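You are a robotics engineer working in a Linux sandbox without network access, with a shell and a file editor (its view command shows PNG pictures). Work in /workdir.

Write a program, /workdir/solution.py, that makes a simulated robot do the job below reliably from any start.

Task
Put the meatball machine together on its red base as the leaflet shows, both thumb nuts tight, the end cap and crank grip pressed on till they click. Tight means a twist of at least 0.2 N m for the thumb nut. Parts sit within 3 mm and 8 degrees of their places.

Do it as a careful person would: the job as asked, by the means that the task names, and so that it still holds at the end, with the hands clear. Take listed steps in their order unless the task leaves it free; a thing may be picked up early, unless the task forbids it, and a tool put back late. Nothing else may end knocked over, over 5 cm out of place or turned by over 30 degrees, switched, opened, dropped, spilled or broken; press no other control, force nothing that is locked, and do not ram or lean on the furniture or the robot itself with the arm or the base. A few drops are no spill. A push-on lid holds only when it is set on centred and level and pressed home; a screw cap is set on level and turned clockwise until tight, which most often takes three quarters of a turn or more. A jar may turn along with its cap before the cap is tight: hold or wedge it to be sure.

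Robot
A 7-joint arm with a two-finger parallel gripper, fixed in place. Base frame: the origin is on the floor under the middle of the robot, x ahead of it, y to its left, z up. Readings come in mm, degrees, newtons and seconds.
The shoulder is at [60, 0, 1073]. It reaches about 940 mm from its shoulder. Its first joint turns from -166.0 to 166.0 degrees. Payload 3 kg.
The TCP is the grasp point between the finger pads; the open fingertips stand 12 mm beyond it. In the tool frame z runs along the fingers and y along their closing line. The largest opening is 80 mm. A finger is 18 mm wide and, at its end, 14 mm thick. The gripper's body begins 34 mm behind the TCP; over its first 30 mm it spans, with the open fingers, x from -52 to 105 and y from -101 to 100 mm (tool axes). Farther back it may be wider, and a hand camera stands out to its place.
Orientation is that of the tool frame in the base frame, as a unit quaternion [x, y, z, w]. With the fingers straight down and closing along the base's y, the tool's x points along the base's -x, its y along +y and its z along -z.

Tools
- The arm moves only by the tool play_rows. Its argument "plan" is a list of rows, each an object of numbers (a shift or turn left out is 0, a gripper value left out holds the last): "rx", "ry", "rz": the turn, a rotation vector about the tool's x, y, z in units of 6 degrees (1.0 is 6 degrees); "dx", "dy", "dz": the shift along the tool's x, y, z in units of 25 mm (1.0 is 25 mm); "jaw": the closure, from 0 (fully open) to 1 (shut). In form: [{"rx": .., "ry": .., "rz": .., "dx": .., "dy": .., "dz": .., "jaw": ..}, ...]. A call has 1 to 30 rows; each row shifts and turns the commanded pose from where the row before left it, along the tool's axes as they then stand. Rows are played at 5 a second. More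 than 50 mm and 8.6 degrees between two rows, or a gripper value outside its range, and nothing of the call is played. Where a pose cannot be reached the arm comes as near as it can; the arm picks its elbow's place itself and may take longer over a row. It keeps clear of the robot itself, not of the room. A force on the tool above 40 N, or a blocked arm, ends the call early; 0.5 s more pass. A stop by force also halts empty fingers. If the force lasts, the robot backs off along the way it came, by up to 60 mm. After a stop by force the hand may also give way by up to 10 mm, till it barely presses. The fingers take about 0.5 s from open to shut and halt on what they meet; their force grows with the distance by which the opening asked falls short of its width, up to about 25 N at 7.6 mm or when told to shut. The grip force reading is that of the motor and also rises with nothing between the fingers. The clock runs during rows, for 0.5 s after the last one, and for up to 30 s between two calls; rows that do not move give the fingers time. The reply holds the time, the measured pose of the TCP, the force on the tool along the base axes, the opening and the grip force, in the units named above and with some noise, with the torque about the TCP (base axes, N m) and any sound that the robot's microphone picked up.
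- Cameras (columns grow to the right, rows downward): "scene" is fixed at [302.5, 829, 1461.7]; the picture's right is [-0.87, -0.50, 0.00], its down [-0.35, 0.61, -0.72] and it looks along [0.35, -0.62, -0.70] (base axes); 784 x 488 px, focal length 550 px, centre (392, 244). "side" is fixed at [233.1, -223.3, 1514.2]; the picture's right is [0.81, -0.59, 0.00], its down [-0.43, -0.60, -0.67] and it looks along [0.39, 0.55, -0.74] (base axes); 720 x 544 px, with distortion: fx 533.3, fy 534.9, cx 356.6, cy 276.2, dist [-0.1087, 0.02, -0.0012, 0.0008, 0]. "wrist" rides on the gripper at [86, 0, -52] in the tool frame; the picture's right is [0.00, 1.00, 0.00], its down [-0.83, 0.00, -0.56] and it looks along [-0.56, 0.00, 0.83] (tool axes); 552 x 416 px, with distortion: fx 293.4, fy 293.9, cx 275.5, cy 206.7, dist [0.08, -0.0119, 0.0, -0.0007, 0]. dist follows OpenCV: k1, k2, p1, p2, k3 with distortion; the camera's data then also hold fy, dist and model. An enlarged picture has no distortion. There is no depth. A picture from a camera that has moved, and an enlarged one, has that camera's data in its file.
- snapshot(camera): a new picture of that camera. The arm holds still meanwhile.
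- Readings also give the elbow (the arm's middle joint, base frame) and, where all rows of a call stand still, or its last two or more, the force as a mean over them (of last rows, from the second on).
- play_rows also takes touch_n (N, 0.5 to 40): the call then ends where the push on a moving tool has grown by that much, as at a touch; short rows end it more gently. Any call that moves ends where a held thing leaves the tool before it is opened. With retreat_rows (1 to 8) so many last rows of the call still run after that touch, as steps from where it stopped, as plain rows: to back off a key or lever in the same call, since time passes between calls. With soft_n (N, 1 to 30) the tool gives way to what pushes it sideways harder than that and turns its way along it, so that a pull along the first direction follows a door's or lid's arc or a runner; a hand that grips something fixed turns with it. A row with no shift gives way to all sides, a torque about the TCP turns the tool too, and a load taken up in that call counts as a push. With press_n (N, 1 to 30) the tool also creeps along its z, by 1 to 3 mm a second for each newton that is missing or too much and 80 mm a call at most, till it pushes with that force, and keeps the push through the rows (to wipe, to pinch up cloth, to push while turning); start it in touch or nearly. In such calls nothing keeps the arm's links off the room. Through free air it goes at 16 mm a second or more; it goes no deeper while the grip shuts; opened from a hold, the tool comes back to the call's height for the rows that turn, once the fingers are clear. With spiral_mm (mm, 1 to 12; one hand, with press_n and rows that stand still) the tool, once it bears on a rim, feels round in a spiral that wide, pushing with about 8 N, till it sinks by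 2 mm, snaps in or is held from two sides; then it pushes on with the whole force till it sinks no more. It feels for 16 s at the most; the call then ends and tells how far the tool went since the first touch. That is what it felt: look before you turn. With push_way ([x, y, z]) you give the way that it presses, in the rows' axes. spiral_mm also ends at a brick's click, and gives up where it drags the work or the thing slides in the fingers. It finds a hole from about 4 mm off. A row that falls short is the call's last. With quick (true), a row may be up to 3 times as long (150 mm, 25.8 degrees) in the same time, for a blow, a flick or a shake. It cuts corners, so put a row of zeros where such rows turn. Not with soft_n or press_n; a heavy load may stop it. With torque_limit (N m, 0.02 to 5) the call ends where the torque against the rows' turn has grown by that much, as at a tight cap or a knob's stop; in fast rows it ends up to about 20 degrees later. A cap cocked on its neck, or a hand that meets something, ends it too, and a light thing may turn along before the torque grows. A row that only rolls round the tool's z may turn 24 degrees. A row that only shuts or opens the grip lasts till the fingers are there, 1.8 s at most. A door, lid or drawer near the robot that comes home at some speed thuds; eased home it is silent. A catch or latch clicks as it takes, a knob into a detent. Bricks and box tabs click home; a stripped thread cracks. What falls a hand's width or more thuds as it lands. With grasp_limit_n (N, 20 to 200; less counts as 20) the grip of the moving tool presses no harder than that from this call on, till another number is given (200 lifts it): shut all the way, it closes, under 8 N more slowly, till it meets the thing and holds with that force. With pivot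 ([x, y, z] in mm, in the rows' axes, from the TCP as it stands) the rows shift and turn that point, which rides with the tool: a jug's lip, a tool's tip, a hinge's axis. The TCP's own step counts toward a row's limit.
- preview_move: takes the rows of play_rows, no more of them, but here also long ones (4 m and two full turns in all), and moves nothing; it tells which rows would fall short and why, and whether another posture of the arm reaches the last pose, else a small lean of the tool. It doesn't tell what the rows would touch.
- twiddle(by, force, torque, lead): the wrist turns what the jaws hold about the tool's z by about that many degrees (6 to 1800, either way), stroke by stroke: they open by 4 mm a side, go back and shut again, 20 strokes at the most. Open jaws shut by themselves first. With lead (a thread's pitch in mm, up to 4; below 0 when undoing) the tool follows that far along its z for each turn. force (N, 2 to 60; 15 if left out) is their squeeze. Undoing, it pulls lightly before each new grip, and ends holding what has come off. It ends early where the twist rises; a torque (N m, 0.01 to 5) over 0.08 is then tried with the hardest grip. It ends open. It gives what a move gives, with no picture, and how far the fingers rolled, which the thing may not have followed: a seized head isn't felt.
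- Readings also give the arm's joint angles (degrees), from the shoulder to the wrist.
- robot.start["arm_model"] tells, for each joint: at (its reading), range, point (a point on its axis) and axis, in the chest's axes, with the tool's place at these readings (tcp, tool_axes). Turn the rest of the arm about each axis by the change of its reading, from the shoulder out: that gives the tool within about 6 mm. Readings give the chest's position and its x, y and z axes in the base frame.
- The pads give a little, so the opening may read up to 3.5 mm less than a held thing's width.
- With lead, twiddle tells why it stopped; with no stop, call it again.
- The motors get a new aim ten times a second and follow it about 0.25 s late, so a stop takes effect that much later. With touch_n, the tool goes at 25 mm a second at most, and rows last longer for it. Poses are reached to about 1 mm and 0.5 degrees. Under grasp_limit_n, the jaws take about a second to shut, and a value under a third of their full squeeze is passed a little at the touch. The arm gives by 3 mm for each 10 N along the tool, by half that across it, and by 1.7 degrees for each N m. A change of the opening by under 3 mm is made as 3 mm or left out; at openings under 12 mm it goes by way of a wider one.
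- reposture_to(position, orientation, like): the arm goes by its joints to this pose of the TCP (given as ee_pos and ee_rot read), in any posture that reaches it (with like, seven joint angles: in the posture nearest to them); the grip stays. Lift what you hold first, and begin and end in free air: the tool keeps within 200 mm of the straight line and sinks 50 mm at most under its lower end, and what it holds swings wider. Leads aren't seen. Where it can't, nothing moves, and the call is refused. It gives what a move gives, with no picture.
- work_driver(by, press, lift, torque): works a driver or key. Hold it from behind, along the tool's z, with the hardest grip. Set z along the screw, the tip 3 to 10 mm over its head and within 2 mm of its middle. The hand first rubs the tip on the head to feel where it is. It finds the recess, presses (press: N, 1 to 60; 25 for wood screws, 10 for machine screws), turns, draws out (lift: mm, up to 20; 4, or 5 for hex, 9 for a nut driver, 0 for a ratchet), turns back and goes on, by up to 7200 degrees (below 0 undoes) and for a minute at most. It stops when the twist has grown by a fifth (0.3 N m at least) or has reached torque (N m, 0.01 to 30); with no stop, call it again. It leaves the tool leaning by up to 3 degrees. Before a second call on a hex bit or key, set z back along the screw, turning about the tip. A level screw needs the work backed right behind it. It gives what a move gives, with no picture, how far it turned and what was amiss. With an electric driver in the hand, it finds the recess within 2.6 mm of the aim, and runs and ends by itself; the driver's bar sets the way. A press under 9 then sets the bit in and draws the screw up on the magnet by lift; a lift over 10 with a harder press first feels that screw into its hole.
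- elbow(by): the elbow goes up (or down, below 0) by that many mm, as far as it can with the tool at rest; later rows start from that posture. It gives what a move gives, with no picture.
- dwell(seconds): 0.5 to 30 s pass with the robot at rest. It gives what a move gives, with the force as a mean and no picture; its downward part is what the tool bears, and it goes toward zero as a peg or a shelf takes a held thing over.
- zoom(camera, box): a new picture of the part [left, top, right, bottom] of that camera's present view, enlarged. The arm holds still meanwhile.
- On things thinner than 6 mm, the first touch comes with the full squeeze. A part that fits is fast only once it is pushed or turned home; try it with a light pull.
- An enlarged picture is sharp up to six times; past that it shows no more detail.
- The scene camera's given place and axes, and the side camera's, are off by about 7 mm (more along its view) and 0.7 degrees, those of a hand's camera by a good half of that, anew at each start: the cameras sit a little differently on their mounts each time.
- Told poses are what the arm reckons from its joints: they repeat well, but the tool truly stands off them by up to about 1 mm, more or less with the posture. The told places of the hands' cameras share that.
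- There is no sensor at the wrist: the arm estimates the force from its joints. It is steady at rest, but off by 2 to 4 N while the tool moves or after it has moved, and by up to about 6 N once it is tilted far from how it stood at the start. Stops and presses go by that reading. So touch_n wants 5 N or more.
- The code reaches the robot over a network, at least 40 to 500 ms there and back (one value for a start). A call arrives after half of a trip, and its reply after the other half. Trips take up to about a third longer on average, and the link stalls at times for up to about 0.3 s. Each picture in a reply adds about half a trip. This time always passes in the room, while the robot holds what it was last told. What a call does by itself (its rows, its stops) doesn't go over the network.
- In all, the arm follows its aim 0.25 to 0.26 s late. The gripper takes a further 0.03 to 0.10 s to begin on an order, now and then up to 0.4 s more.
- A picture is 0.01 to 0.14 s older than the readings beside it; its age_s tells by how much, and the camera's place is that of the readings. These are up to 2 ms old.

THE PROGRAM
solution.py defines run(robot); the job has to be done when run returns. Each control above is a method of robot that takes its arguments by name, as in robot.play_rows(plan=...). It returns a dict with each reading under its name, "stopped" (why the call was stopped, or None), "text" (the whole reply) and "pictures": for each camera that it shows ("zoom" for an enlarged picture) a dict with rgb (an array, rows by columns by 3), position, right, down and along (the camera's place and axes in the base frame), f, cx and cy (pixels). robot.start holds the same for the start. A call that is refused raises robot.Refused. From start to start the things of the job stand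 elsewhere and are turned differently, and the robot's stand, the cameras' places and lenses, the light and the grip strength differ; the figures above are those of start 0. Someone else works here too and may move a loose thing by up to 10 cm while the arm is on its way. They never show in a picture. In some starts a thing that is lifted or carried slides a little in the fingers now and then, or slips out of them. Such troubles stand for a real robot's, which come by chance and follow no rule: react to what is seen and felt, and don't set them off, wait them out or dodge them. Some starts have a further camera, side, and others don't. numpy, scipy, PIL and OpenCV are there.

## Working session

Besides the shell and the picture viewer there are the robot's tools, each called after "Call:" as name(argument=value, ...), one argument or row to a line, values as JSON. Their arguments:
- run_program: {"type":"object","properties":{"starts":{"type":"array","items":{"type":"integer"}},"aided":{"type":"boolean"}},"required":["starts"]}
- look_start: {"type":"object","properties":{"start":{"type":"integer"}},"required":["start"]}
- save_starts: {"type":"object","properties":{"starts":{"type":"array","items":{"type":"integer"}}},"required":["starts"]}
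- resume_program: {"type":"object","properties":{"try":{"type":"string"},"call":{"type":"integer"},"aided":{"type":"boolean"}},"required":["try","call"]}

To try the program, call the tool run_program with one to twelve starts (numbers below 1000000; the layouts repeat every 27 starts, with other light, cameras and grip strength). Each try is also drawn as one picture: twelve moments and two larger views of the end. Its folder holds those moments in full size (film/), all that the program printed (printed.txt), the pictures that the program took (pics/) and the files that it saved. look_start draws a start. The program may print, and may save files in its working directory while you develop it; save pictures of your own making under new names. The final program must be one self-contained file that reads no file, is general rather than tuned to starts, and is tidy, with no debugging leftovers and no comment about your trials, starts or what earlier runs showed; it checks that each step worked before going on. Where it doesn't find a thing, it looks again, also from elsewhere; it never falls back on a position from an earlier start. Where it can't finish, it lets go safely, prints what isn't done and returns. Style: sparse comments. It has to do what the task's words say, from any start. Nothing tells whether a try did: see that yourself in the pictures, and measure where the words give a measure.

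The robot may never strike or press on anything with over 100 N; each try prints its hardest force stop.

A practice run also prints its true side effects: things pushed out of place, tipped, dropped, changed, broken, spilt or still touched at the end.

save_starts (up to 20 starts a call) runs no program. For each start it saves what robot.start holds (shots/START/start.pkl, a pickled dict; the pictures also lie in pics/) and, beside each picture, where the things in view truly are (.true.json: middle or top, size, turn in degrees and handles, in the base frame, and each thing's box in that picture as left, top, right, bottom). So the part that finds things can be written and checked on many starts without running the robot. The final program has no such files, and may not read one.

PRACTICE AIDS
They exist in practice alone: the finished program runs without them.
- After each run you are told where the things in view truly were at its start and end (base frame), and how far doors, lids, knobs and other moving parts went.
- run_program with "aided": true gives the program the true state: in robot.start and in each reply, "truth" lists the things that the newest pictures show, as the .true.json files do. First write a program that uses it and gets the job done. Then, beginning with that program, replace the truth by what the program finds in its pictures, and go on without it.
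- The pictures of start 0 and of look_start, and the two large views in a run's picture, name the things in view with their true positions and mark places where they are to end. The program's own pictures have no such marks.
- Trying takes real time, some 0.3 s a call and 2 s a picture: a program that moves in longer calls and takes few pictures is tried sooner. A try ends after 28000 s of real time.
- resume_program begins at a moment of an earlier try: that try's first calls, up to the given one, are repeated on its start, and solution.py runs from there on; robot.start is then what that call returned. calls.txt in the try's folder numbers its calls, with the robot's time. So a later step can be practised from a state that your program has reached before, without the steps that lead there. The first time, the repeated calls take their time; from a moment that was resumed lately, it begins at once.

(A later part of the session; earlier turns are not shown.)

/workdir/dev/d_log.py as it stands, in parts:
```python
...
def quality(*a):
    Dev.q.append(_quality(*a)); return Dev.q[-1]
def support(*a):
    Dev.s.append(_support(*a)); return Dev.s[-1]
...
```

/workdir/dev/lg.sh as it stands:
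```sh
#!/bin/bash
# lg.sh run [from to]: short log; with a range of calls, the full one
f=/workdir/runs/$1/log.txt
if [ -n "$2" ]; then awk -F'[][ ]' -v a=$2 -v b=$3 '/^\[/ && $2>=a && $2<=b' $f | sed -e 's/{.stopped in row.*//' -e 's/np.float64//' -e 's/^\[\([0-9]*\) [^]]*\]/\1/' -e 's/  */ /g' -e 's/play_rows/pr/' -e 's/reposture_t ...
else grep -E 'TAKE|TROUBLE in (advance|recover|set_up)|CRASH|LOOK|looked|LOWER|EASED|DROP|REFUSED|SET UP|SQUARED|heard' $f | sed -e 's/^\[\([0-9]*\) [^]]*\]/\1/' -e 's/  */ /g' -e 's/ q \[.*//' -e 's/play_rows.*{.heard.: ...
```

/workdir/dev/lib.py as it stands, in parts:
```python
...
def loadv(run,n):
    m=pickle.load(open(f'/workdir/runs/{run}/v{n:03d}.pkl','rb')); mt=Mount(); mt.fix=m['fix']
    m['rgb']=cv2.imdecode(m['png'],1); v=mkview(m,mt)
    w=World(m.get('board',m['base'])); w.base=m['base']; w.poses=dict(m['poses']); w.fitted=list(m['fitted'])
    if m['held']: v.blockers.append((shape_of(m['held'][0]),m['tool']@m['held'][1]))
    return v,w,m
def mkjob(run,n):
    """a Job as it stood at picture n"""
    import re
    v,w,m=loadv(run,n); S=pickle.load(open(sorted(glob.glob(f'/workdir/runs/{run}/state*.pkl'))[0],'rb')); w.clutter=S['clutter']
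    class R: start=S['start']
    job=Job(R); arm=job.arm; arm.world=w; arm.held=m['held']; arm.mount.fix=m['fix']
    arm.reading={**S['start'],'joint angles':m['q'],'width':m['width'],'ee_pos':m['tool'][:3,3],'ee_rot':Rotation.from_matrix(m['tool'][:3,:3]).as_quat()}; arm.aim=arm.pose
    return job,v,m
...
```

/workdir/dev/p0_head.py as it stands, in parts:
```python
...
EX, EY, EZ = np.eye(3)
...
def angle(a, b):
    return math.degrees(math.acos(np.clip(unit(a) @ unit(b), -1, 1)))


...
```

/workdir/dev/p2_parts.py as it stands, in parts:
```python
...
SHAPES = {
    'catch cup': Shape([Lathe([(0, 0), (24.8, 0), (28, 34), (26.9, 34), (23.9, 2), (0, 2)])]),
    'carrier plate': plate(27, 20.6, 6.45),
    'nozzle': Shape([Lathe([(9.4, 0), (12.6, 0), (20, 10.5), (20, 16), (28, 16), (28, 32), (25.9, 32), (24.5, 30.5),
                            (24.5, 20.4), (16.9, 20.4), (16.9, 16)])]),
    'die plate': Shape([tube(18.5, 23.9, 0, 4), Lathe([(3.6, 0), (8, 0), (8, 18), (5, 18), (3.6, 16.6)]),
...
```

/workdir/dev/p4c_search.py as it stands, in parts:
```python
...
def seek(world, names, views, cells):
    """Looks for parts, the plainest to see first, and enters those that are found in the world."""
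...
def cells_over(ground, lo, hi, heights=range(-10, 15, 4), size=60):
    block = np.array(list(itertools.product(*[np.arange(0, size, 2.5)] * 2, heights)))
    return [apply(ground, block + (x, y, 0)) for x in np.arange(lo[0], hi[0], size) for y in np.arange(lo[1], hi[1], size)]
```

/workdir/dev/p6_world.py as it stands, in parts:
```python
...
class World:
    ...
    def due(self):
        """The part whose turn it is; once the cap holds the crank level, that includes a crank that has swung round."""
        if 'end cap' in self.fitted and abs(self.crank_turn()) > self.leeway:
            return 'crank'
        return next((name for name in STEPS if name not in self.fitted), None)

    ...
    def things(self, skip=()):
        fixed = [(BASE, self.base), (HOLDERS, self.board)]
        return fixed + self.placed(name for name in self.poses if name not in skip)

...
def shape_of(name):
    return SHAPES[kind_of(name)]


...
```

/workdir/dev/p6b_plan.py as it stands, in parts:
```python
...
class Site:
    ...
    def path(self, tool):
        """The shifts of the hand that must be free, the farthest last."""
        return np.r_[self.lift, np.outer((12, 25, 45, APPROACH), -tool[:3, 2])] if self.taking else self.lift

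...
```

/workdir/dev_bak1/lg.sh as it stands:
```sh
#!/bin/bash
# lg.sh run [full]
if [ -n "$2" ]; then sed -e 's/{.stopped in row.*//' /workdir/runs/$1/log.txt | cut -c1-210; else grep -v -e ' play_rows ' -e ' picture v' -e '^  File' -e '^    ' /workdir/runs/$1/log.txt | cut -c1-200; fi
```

```bash
cd /workdir; dev/lg.sh 022_start38 | sed -n 1,70p; echo; dev/lg.sh 022_start38 215 300 200
```

```text
53 SET UP [470.3 554.4 750.2] -44.96742430733308 missing []
53 TAKE crank aside cost 8.7 w 7.8 open 22 tau 0 (-28.6 105.1 -0.9 | 0.0 0.0 yaw 4)
73 TAKE catch cup final cost 0.7 w 55.5 open 70 tau 0 (-345.9 -31.1 -0.5 | 0.0 0.0 yaw 85)
94 L0.1
98 TAKE carrier plate final cost 2.3 w 8.5 open 16 tau 0 (0.1 -106.5 12.2 | 0.0 0.0 yaw -180)
118 L0.0
121 TAKE nozzle final cost 1.4 w 56.0 open 70 tau 0 (-134.5 -157.2 0.6 | 0.1 0.0 yaw 45)
129 NOT TAKEN
129 LOOK NEAR [-135.2 -157.6 0.7] missing ['nozzle']
149 looked [('nozzle', '(-128.6 -118.7 0.1 | 0.0 0.0 yaw 45) err [ 0.2 -0.9 0.4] tilt 0')] missing []
149 TAKE nozzle final cost 1.4 w 56.0 open 70 tau 0 (-128.6 -118.7 0.1 | 0.0 0.0 yaw 45)
169 L0.8
172 TAKE die plate final cost 4.2 w 16.0 open 30 tau 0 (-271.5 -212.6 -6.2 | -0.3 -14.3 yaw -51)
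192 L0.3
195 TAKE barrel final cost 0.9 w 47.8 open 62 tau 10 (-281.8 46.4 -0.2 | 0.1 -1.2 yaw 45)
215 L0.1
218 TAKE feed spindle aside cost 3.3 w 12.0 open 26 tau 100 (-345.5 -106.7 18.3 | -38.9 51.0 yaw 34)
239 LOOK NEAR [177.2 -72.1 28.2] missing ['feed spindle']
259 looked [('feed spindle', '(5.2 -2.2 93.5 | -4.1 2.2 yaw 0) err [-176. 127. 136.] tilt 90')] missing []
259 TAKE hopper final cost 4.2 w 4.0 open 18 tau 40 (-159.2 -31.3 0.2 | -0.1 -0.3 yaw 45)
271 REFUSED reposture_to was refused: it found no way there; nothing moved
280 L-0.0
283 TAKE bridge bar final cost 2.5 w 28.0 open 42 tau 10 (-0.4 -173.0 10.4 | 0.3 -0.5 yaw 0)
307 L-0.9
310 TAKE bearing bush final cost 2.5 w 24.0 open 38 tau 30 (118.1 87.9 -1.0 | 0.5 -0.6 yaw 44)
322 REFUSED reposture_to was refused: it found no way there; nothing moved
322 REFUSED reposture_to was refused: it found no way there; nothing moved
335 L2.4
336 EASED (-0.2 0.7 167.3 | -0.1 -0.3 yaw -165)
339 TAKE thumb nut 1 final cost 1.3 w 24.6 open 39 tau 0 (246.3 28.7 -1.5 | 1.9 1.3 yaw 45)
358 L-2.2
418 TAKE thumb nut 2 final cost 5.4 w 24.6 open 39 tau 0 (185.2 96.9 -0.6 | 1.0 1.7 yaw 45)
439 L-2.1
505 TROUBLE in advance the feed spindle isn't seen in its place
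506 LOOK NEAR [ 0. 0. 93.3] missing ['feed spindle']
526 CRASH Traceback (most recent call last):
527 CRASH Traceback (most recent call last):
529 CRASH Traceback (most recent call last):
530 CRASH Traceback (most recent call last):
531 CRASH Traceback (most recent call last):
532 CRASH Traceback (most recent call last):
533 CRASH Traceback (most recent call last):
534 CRASH Traceback (most recent call last):
535 CRASH Traceback (most recent call last):
536 CRASH Traceback (most recent call last):
537 CRASH Traceback (most recent call last):
538 CRASH Traceback (most recent call last):
539 CRASH Traceback (most recent call last):

215 pr 3 {touch_n: 8} (0.8 2.6 121.7 | -9.2 -5.0 yaw 30) F [-0.4 -1.2 3. ] Tz -0.13 w 47.5 
215 LOWER short 0.1 (0.3 1.3 88.3 | -0.0 -0.2 yaw 105)
216 pr 1 {} (0.9 2.7 121.8 | -9.2 -5.0 yaw 30) F [ 0.3 -0.8 0.2] Tz -0.13 w 62.5 
217 pr 24 {touch_n: 8} (2.5 2.7 235.9 | -9.2 -5.0 yaw 30) F [ 1.4 -0.2 -0.9] Tz -0.1 w 62.5 
218 picture v051 f 427
218 sight True 0.61/1951 moved [ 0.3 0.2 -0.2] total [0.1 0.2 0.1] 0.1
218 INSPECT barrel up -0.2 q 70 71 (-0.2 0.7 88.1 | 0.1 -0.1 yaw 105) err [ 0.5 -0.8 -0.7] tilt 0 [([471.0, 556.0, 865.0], -78.0)]
218 ADVANCE barrel grip force 0.0
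218 ADVANCE feed spindle grip force 0.0
218 TAKE feed spindle aside cost 3.3 w 12.0 open 26 tau 100 (-345.5 -106.7 18.3 | -38.9 51.0 yaw 34) q [ 72. 56. 7. 67. 20. 54. -18.]
219 pr 1 {} (2.1 2.5 235.9 | -9.2 -5.0 yaw 30) F [ 1.4 -0.1 -1. ] Tz -0.13 w 26.4 
220 rp (1.8 2.5 296.0 | -9.1 -5.1 yaw 30) F [ 1.4 -1.6 -2. ] Tz -0.08 w 26.4 {dq: (0.6), q: array([ 46., 30., 6., 80., 7., 75., -116.])}
221 rp (-352.9 -45.7 161.4 | -21.5 -6.6 yaw -55) F [ 1.4 -1.1 -0.5] Tz -0.16 w 26.4 {dq: (0.7), q: array([ 73., 51., 6., 68., 21., 58., -16.])}
222 rp (-352.2 -44.9 102.6 | -21.6 -6.6 yaw -55) F [ 1.2 -1. -0.7] Tz -0.2 w 26.4 {dq: (0.3), q: array([ 72., 56., 7., 67., 21., 53., -18.])}
223 picture v052 f 449
223 resting 28 21 26 25 58 54 34 30 37 52 59 65 (-345.7 -107.0 18.1 | -38.9 51.0 yaw 34) err [ 0.7 -0.5 -1.2] tilt 92
224 pr 12 {touch_n: 8} (-374.4 -53.2 48.4 | -19.9 -5.5 yaw -54) F [ 2.6 -0.9 0.9] Tz -0.13 w 26.4 
225 picture v053 f 338
225 resting 67 68 (-345.8 -107.0 18.3 | -38.9 51.0 yaw 35) err [ 0.7 -0.5 -0.9] tilt 92
226 pr 1 {touch_n: 8} (-375.9 -53.5 45.6 | -19.6 -5.4 yaw -54) F [ 2.5 -0.7 0.5] Tz -0.08 w 26.4 
227 pr 9 {touch_n: 8} (-384.4 -55.9 23.1 | -19.4 -5.3 yaw -54) F [ 2.5 -0.5 1.8] Tz 0.01 w 26.4 
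228 pr 1 {} (-384.4 -55.9 23.4 | -19.6 -5.4 yaw -54) F [ 2.3 -0.7 2. ] Tz -0.01 w 10.8 
229 pr 11 {touch_n: 15} (-384.2 -56.2 72.9 | -19.6 -5.2 yaw -54) F [ 1. -1.6 -0.9] Tz -0.17 w 10.8 
229 grasped w 10.8 force 28.2
230 picture v054 f 317
230 hold q 66 66 moved [-1.2 -0. 0.2] rot [-0.1 -1.5 0. ] (-346.8 -107.3 66.5 | -38.4 51.6 yaw 37) err [ 0.7 -1.1 -0.2] tilt 91
231 rp (-383.7 -56.7 132.5 | -19.6 -5.3 yaw -54) F [ 2.4 -1.3 -0.1] Tz -0.13 w 10.8 {dq: (0.5), q: array([ 75., 55., 6., 65., 17., 55., -12.])}
232 rp (169.8 -134.7 403.8 | 0.3 2.5 yaw 83) F [ 0.4 -1.1 -1. ] Tz -0.06 w 10.8 {dq: (1.0), q: array([ 39., -3., -1., 111., 0., 70., -180.])}
233 rp (169.1 -135.6 83.9 | 0.1 2.3 yaw 83) F [ 1.7 -0.6 0.2] Tz 0.03 w 10.8 {dq: (2.0), q: array([ 36., 22., 2., 129., -1., 27., -179.])}
233 brought, open 26 (169.1 -135.6 83.9 | 0.1 2.3 yaw 83) q [ 36. 22. 2. 129. -1. 27. -179.]
234 picture v055 f 330
234 hold q 68 67 moved [-1.6 0.6 0.6] rot [-0.2 -0.6 -0. ] (177.4 -74.1 87.1 | -7.0 -77.6 yaw 163) err [-0.1 -0.8 -0.2] tilt 100
235 pr 11 {touch_n: 8} (169.1 -133.8 31.7 | -0.2 3.1 yaw 83) F [ 1. -1.7 0.1] Tz 0.03 w 10.8 
236 pr 5 {touch_n: 8} (169.0 -133.5 23.9 | -0.2 3.3 yaw 83) F [ 0.1 -1.8 3.7] Tz 0.05 w 10.8 
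237 pr 1 {} (169.1 -133.6 21.8 | -0.2 3.3 yaw 83) F [ 1.5 -1.6 0.5] Tz 0.04 w 25.8 
238 pr 13 {touch_n: 8} (169.6 -133.6 83.5 | -0.2 3.3 yaw 83) F [ 1.2 -1.6 -0.3] Tz -0.06 w 25.8 
239 picture v056 f 306
239 resting 16 16 LOST
239 ADVANCE feed spindle grip force 0.1
239 LOOK NEAR [177.2 -72.1 28.2] missing [feed spindle]
240 rp (54.1 -158.8 298.6 | 18.7 31.6 yaw 105) F [-0.7 -3.1 -1. ] Tz 0.16 w 25.8 {dq: (0.6), q: array([ 48., -11., 4., 142., -54., 27., -137.])}
244 picture v057 f 833
245 rp (131.2 -196.3 317.9 | 21.3 9.9 yaw -42) F [-0.3 -2. -0.5] Tz 0.05 w 25.8 {dq: (1.1), q: array([ 44., -14., 3., 138., -28., 50., -31.])}
249 picture v058 f 815
250 rp (268.0 -68.3 322.0 | -3.2 -12.2 yaw -40) F [ 0.9 -0.3 0.8] Tz -0.14 w 25.8 {dq: (1.9), q: array([ 28., 24., 2., 83., -1., 86., -64.])}
254 picture v059 f 815
255 rp (130.8 -19.2 293.0 | 21.5 -18.4 yaw -32) F [ 0.2 -1.4 0.2] Tz -0.03 w 25.8 {dq: (1.4), q: array([ 50., 37., -2., 69., -20., 95., -52.])}
259 picture v060 f 708
259 sight True 0.63/5165 moved [-0.5 0. 0.4] total [-0.4 0.3 0.5] 0.1
259 looked [(feed spindle, (5.2 -2.2 93.5 | -4.1 2.2 yaw 0) err [-176. 127. 136.] tilt 90)] missing []
259 ADVANCE hopper grip force 0.0
259 TAKE hopper final cost 4.2 w 4.0 open 18 tau 40 (-159.2 -31.3 0.2 | -0.1 -0.3 yaw 45) q [ 86. 55. -6. 67. -27. 84. -45.]
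260 pr 1 {} (131.7 -19.2 292.6 | 21.6 -18.7 yaw -32) F [-0.2 -1.4 0.7] Tz 0.03 w 17.9 
261 rp (-219.3 -77.6 322.3 | 40.1 0.6 yaw -0) F [ 0.2 -1.8 -0.8] Tz 0.1 w 17.9 {dq: (1.8), q: array([ 86., 45., -6., 54., -29., 105., -56.])}
262 rp (-217.8 -77.3 102.9 | 40.3 0.5 yaw 0) F [-0.8 -1.1 0.7] Tz 0.19 w 17.9 {dq: (2.9), q: array([ 84., 55., -3., 67., -29., 85., -44.])}
263 picture v061 f 448
263 resting 75 20 50 47 75 58 75 75 (-159.4 -31.4 -0.6 | 0.0 0.0 yaw 45) err [-0. -1.2 0.4] tilt 0
264 pr 12 {touch_n: 8} (-181.3 -76.7 59.1 | 39.8 0.1 yaw 0) F [-1.5 -1.3 0.5] Tz 0.14 w 17.9 
265 picture v062 f 368
265 resting 74 74 72 (-159.3 -31.4 -0.5 | 0.0 0.0 yaw 45) err [ 0.1 -1.2 0.5] tilt 0
266 pr 1 {touch_n: 8} (-178.8 -77.2 55.5 | 39.9 0.2 yaw 0) F [-1.3 -1.2 0.7] Tz 0.18 w 17.9 
267 pr 9 {touch_n: 8} (-163.1 -76.8 36.7 | 39.9 0.2 yaw 0) F [-0.3 -0.5 1.2] Tz 0.15 w 17.9 
268 pr 1 {} (-163.6 -76.9 38.1 | 39.7 0.3 yaw 0) F [-0.7 -2.3 4.1] Tz 0.08 w 1.3 
269 pr 11 {touch_n: 15} (-162.5 -76.8 89.0 | 39.8 0.1 yaw 0) F [ 0. -2. -2.1] Tz 0.09 w 1.1 
269 grasped w 1.1 force 28.7
270 picture v063 f 371
270 hold q 73 73 moved [-1.2 0.8 2.2] rot [-0.9 0.2 -0.4] (-157.9 -32.9 49.0 | 0.0 1.1 yaw 45) err [ 0.8 -0.4 0.1] tilt 1
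271 rp (-162.8 -77.0 308.8 | 39.6 0.4 yaw 1) F [-0.4 -0.8 -1.2] Tz 0.02 w 1.1 {dq: (1.7), q: array([ 82., 35., -4., 72., -30., 96., -55.])}
271 REFUSED reposture_to was refused: it found no way there; nothing moved
272 rp (-96.5 -31.2 310.0 | -1.8 -9.8 yaw -93) F [-0.4 -1.1 -1. ] Tz -0.21 w 1.1 {dq: (0.5), q: array([59., 31., 2., 74., 3., 83., 19.])}
273 rp (16.5 41.4 397.4 | -38.5 8.6 yaw 165) F [ 1.4 -1.8 -1. ] Tz -0.22 w 1.1 {dq: (0.1), q: array([37., 27., 8., 78., 38., 71., 92.])}
274 rp (16.3 42.0 267.8 | -38.5 8.7 yaw 165) F [ 1.9 -1.6 0.5] Tz -0.03 w 1.1 {dq: (0.4), q: array([37., 32., 9., 88., 41., 58., 83.])}
274 brought, open 17 (16.3 42.0 267.8 | -38.5 8.7 yaw 165) q [37. 32. 9. 88. 41. 58. 83.]
275 picture v064 f 401
275 hold q 72 72 moved [-1.3 -1. 0.1] rot [ 0.5 0.1 -0.5] (0.9 -0.9 227.7 | 0.2 -0.1 yaw -149) err [ 0.3 -0.4 -0.2] tilt 0
275 sight True 0.60/1071 moved [ 0. -0.1 -0.2] total [-0.4 0.2 0.3] 0.0
275 gates (0.1 1.2 139.8 | -0.0 -0.0 yaw -150)
276 pr 1 {touch_n: 8} (16.5 43.6 267.8 | -38.4 9.1 yaw 164) F [ 2.6 -2.6 -0.2] Tz -0.13 w 1.1 
277 pr 17 {touch_n: 8} (15.3 44.7 187.1 | -38.4 9.1 yaw 164) F [ 2.1 -0.7 0.4] Tz -0.05 w 1.1 
278 picture v065 f 402
278 hold q 72 71 moved [-0.1 -0.2 -0.7] rot [ 0.4 -0.1 -0. ] (-0.3 1.4 147.5 | 0.2 0.3 yaw -150) err [ 0.6 -0.8 -0.5] tilt 0
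278 sight True 0.57/2431 moved [ 0.2 -0.1 -0.1] total [-0.2 0.1 0.2] 0.0
278 gates (0.2 1.2 139.8 | -0.0 -0.0 yaw -150)
279 pr 6 {touch_n: 8} (15.0 44.7 175.8 | -38.4 9.1 yaw 164) F [ 1.7 -2.9 1.1] Tz -0.13 w 1.1 
280 pr 4 {touch_n: 8} (15.0 45.3 171.1 | -38.4 9.1 yaw 164) F [ 2.5 -2.3 4.5] Tz -0.03 w 1.1 
280 LOWER short -0.0 (-0.6 2.0 131.6 | 0.2 0.3 yaw -150)
281 pr 1 {} (14.9 45.1 169.0 | -38.1 9.4 yaw 164) F [ 3. -2.2 1.3] Tz -0.1 w 17.3 
282 pr 20 {touch_n: 8} (13.2 46.7 267.2 | -38.0 9.5 yaw 164) F [ 2.4 -1.6 -1.2] Tz -0.07 w 17.3 
283 picture v066 f 424
283 sight True 0.57/1578 moved [ 0.1 -0.3 -0.3] total [-0.1 -0.2 -0.1] -0.0
283 INSPECT hopper up 0.2 q 72 73 (-0.1 0.6 132.0 | -0.0 1.1 yaw -150) err [ 0.3 -1. -0.3] tilt 0 [([471.0, 556.0, 898.0], -71.0)]
283 ADVANCE hopper grip force 0.0
283 ADVANCE bridge bar grip force 0.0
283 TAKE bridge bar final cost 2.5 w 28.0 open 42 tau 10 (-0.4 -173.0 10.4 | 0.3 -0.5 yaw 0) q [ 65. 17. -4. 131. -14. 35. -62.]
284 pr 1 {} (13.0 47.0 267.2 | -38.1 9.3 yaw 164) F [ 2.4 -1.6 -1.1] Tz -0.04 w 42.2 
285 rp (13.4 46.5 327.1 | -38.0 9.3 yaw 164) F [ 2.6 -1.1 -1.1] Tz -0.07 w 42.2 {dq: (0.2), q: array([37., 29., 9., 84., 39., 62., 88.])}
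286 rp (-30.3 -174.0 238.3 | 9.7 0.4 yaw 0) F [ 0. -0.7 0. ] Tz 0.02 w 42.2 {dq: (9.4), q: array([ 56., 3., 7., 127., -12., 53., -65.])}
287 rp (-30.2 -174.6 108.1 | 9.6 0.4 yaw -0) F [ 0.8 -1.6 1.5] Tz 0.07 w 42.2 {dq: (2.3), q: array([ 63., 17., -2., 130., -16., 36., -61.])}
288 picture v067 f 419
288 resting 78 78 76 79 78 78 78 (0.2 -172.8 11.5 | 0.0 0.0 yaw -0) err [ 0.7 -0.7 -0.5] tilt 0
289 pr 12 {touch_n: 8} (-20.4 -172.3 52.8 | 10.1 -0.1 yaw 0) F [ 0.1 -1.4 1.3] Tz 0.09 w 42.2 
290 picture v068 f 316
290 resting 78 78 76 (0.0 -172.8 11.6 | 0.0 0.0 yaw -0) err [ 0.6 -0.7 -0.3] tilt 0
291 pr 1 {touch_n: 8} (-20.0 -172.9 49.0 | 10.1 -0.1 yaw 0) F [-0.5 -1.8 1.3] Tz 0.06 w 42.2 
292 pr 8 {touch_n: 8} (-15.6 -172.4 25.5 | 10.1 -0.1 yaw 0) F [ 1.6 -1.2 1.5] Tz -0.04 w 42.2 
293 pr 1 {} (-15.7 -172.3 25.6 | 10.1 -0.1 yaw 0) F [ 1.8 -1. 1.4] Tz -0.08 w 27.6 
294 pr 11 {touch_n: 15} (-15.3 -173.0 75.7 | 10.1 -0.1 yaw 0) F [ 0.3 -1.6 -1.1] Tz -0.04 w 27.6 
294 grasped w 27.6 force 27.7
295 picture v069 f 305
295 hold q 77 77 moved [0.2 0.7 0.4] rot [-0.6 0. -0.2] (0.3 -173.7 61.4 | -0.1 0.7 yaw 0) err [ 0.1 -0.9 -0.5] tilt 0
296 rp (-18.8 -225.0 205.3 | 10.1 -0.1 yaw 0) F [ 0.5 -1.6 -1.6] Tz -0.07 w 27.6 {dq: (1.1), q: array([ 60., -2., 2., 139., -13., 47., -63.])}
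297 rp (16.1 -0.5 372.2 | -9.9 -0.7 yaw 180) F [ 0.3 -2.3 -2. ] Tz -0.1 w 27.6 {dq: (2.3), q: array([50., 24., -1., 78., 10., 78., 92.])}
298 rp (15.6 -0.4 241.7 | -10.0 -0.7 yaw -180) F [ 0.6 -2.1 0.3] Tz -0.02 w 27.6 {dq: (1.8), q: array([50., 28., 0., 91., 11., 61., 89.])}
298 brought, open 43 (15.6 -0.4 241.7 | -10.0 -0.7 yaw -180) q [50. 28. 0. 91. 11. 61. 89.]
299 picture v070 f 305
299 hold q 71 73 moved [-0.7 -1.4 -0.5] rot [ 0.8 -0.7 -0.1] (0.9 -1.4 227.9 | -0.8 0.8 yaw -179) err [-0.2 -0.5 0. ] tilt 1
299 sight True 0.63/768 moved [-0.3 0.4 0.5] total [-0.4 0.2 0.4] 0.4
299 gates (-2.7 2.1 205.8 | 0.0 -0.0 yaw -180) (-0.0 0.0 189.0 | 0.0 -0.0 yaw -180)
300 pr 2 {touch_n: 8} (12.0 2.8 240.8 | -10.5 0.2 yaw 180) F [ 0.6 -1.5 -1.3] Tz -0.05 w 27.6 
```

```bash
cd /workdir; cat > /tmp/a.py <<'E'
import sys; sys.path.insert(0,'/workdir/dev')
exec(open('/workdir/dev/lib.py').read())
ims=[cv2.imread(f'/workdir/runs/022_start38/v{n:03d}.jpg')[...,::-1] for n in (55,56,57,58,59,60)]
ims=[cv2.resize(i,(640,480),interpolation=cv2.INTER_AREA) for i in ims]
cv2.imwrite('/tmp/m.png',np.vstack([np.hstack(ims[:3]),np.hstack(ims[3:])])[...,::-1])
E
python /tmp/a.py; cat dev/mont.py; grep -i -n spindle runs/022_start38/printed.txt | head
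```

```text
import sys,pickle,numpy as np
from PIL import Image
def load(f):
    if f.endswith('.pkl'): return pickle.load(open(f,'rb'))['rgb']
    return np.array(Image.open(f).convert('RGB'))
def mont(ims,cols,out,scale=1):
    h=max(i.shape[0] for i in ims); w=max(i.shape[1] for i in ims)
    rows=(len(ims)+cols-1)//cols
    W=Image.new('RGB',(w*cols,h*rows))
    for k,im in enumerate(ims): W.paste(Image.fromarray(im),((k%cols)*w,(k//cols)*h))
    if scale!=1: W=W.resize((int(W.width*scale),int(W.height*scale)),Image.LANCZOS)
    W.save(out)
if __name__=='__main__':
    mont([load(f) for f in sys.argv[3:]],int(sys.argv[2]),sys.argv[1])
1:crank: the feed spindle isn't seen in its place
2:crank: 'feed spindle'
3:crank: 'feed spindle'
4:crank: 'feed spindle'
5:crank: 'feed spindle'
6:crank: 'feed spindle'
7:crank: 'feed spindle'
8:crank: 'feed spindle'
9:crank: 'feed spindle'
10:crank: 'feed spindle'
```

View /tmp/m.png

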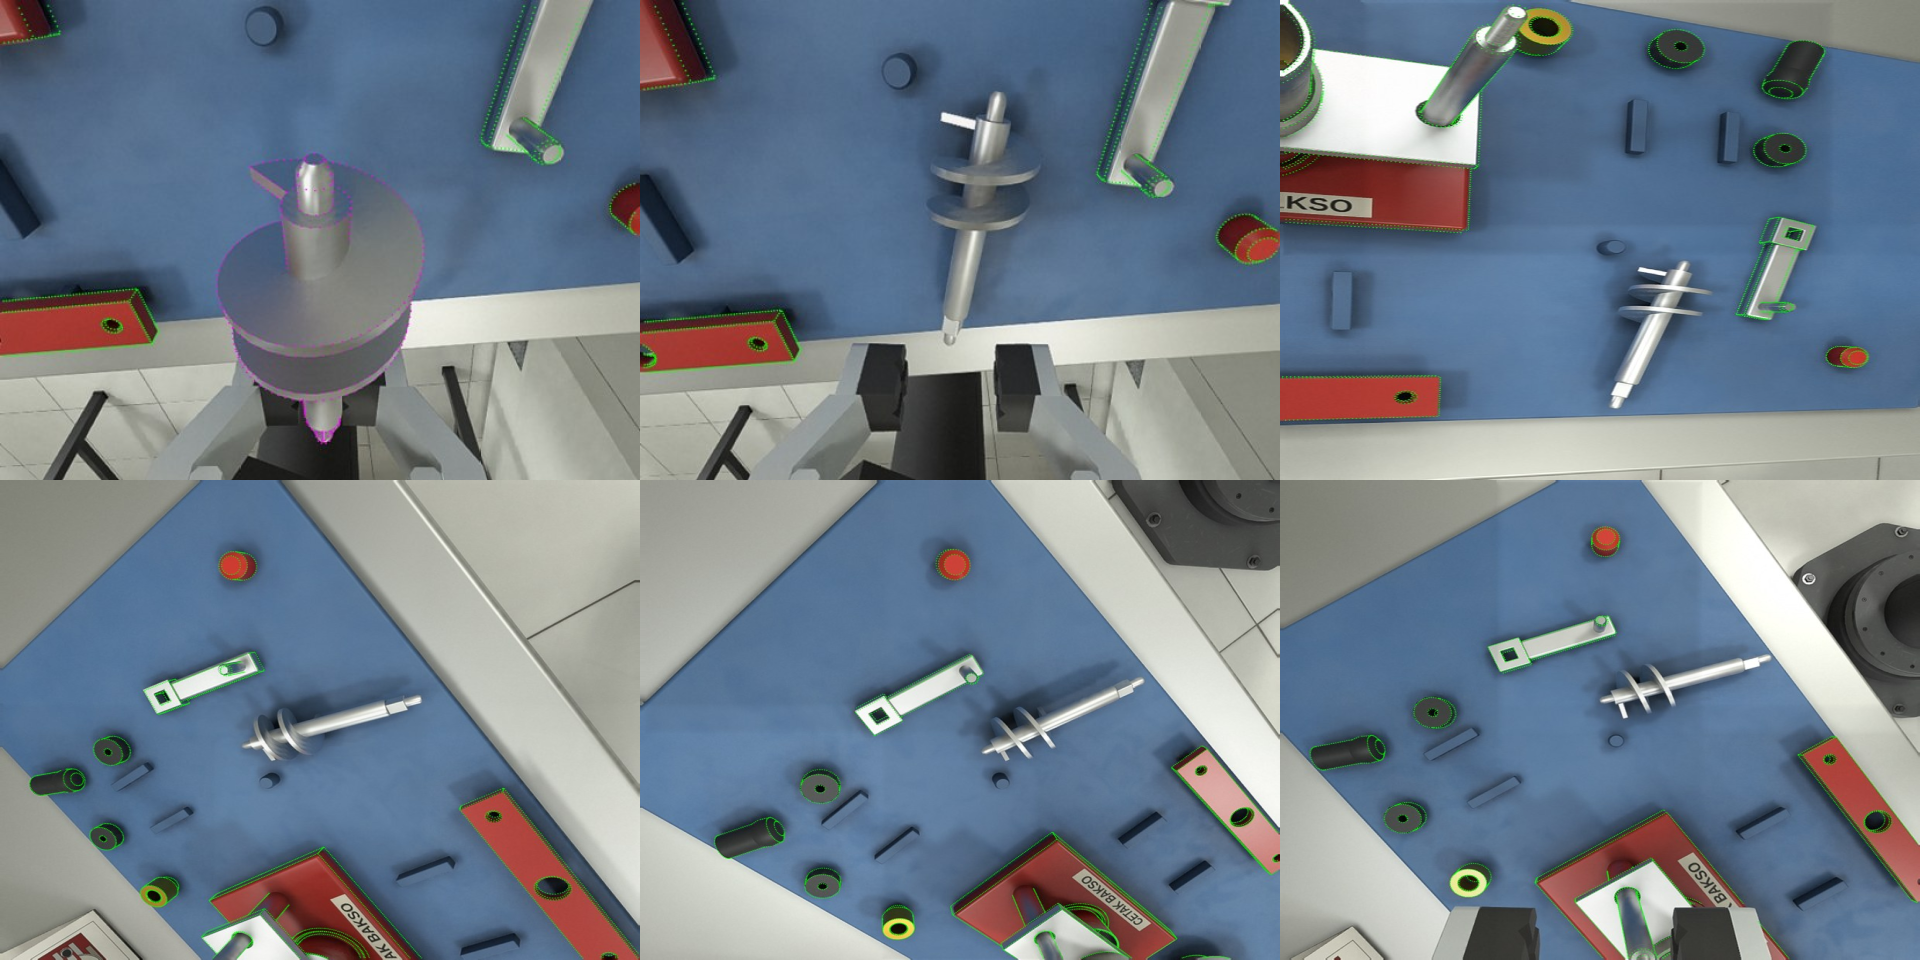

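```bash
cd /workdir; cat > /tmp/a.py <<'E'
import sys; sys.path.insert(0,'/workdir/dev')
exec(open('/workdir/dev/lib.py').read())
run='022_start38'
V=[loadv(run,n)[0] for n in (57,58,59,60)]
job,v,m=mkjob(run,60); w=job.world
name='feed spindle'; false=w.poses.pop(name); w.fitted=[n for n in w.fitted if n!=name]
print(w.fitted, w.due())
print('false', quality(name,false,V,w.things()), support([(shape_of(name),false)],V,w.things()), shape_of(name).reach)
x,y=177,-72
cells=cells_over(w.board,(x-150,y-150),(x+150,y+150))
_p=polish
def polish(kind,start,views,bl,*a):
    r=_p(kind,start,views,bl,*a); T=inv(w.base)@r[1]
    print('  %.2f'%r[0],T[:3,3].round(),'tilt %.0f'%angle(T[:3,2],EZ), '%.0f'%support([(SHAPES[kind],r[1])],views,bl)[1]); return r
t=time.time(); seek(w,[name],V,cells); print(time.time()-t)
E
python /tmp/a.py; sed -n 1,107p dev/p3_view.py | grep -n -A14 'def support'; grep -n -A14 'def support' dev/p4*.py
```

```text
['catch cup', 'carrier plate', 'nozzle', 'die plate', 'barrel'] feed spindle
false 0.6354037942532066 (np.float64(0.9353746006936638), np.float64(42.0)) 66.0932674332265
  0.43 [195. -68.  19.] tilt 94 2718
  0.27 [ 176. -132.   19.] tilt 97 2739
  0.15 [ 150. -246.   32.] tilt 100 2691
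  0.14 [187. -90. -12.] tilt 1 2343
  0.09 [161. -79.  15.] tilt 100 2775
  0.00 [-230.  -35.   -1.] tilt 0 0
  0.00 [-230.  -35.   -1.] tilt 0 0
  0.00 [-230.  -35.   -1.] tilt 0 0
  0.00 [-230.  -35.   -1.] tilt 0 0
  0.63 [ 5. -2. 93.] tilt 4 39
  0.64 [ 5. -2. 93.] tilt 5 42
  0.12 [ -4.  -1. 213.] tilt 174 33
  0.58 [ 6.  4. 93.] tilt 7 39
  0.35 [-5.  2. 94.] tilt 8 12
  0.52 [  7. -21.  96.] tilt 20 120
  0.57 [10. -6. 94.] tilt 11 126
  0.53 [ 5. -0. 94.] tilt 4 24
  0.46 [10. -9. 94.] tilt 12 105
  0.46 [ 9. -7. 94.] tilt 9 96
  0.46 [10. -9. 94.] tilt 12 102
  0.54 [  7. -11.  95.] tilt 12 93
  0.57 [ 7. -8. 94.] tilt 9 138
  0.59 [ 6. -6. 94.] tilt 6 141
4.402592182159424
dev/p4b_fit.py:88:def support(items, views, blockers=(), slack=1.0):
dev/p4b_fit.py-89-    """How much of some shapes' outline the pictures show: as a share, and the length in view in mm."""
dev/p4b_fit.py-90-    shown = length = 0
dev/p4b_fit.py-91-    for view in views:
dev/p4b_fit.py-92-        rows = view.evidence(items, 2 * slack, blockers)
dev/p4b_fit.py-93-        if len(rows) > 3:
dev/p4b_fit.py-94-            step = descend(rows, rows[:, 3:6], np.full(3, 4.0), np.zeros(3), np.zeros(3), [slack] * 3)
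dev/p4b_fit.py-95-            shown += agreement(rows, rows[:, 3:6] @ step, slack).max(1) @ rows[:, 6]
dev/p4b_fit.py-96-            length += rows[:, 6].sum()
dev/p4b_fit.py-97-    return shown / max(length, 1), length
dev/p4b_fit.py-98-
dev/p4b_fit.py-99-
```

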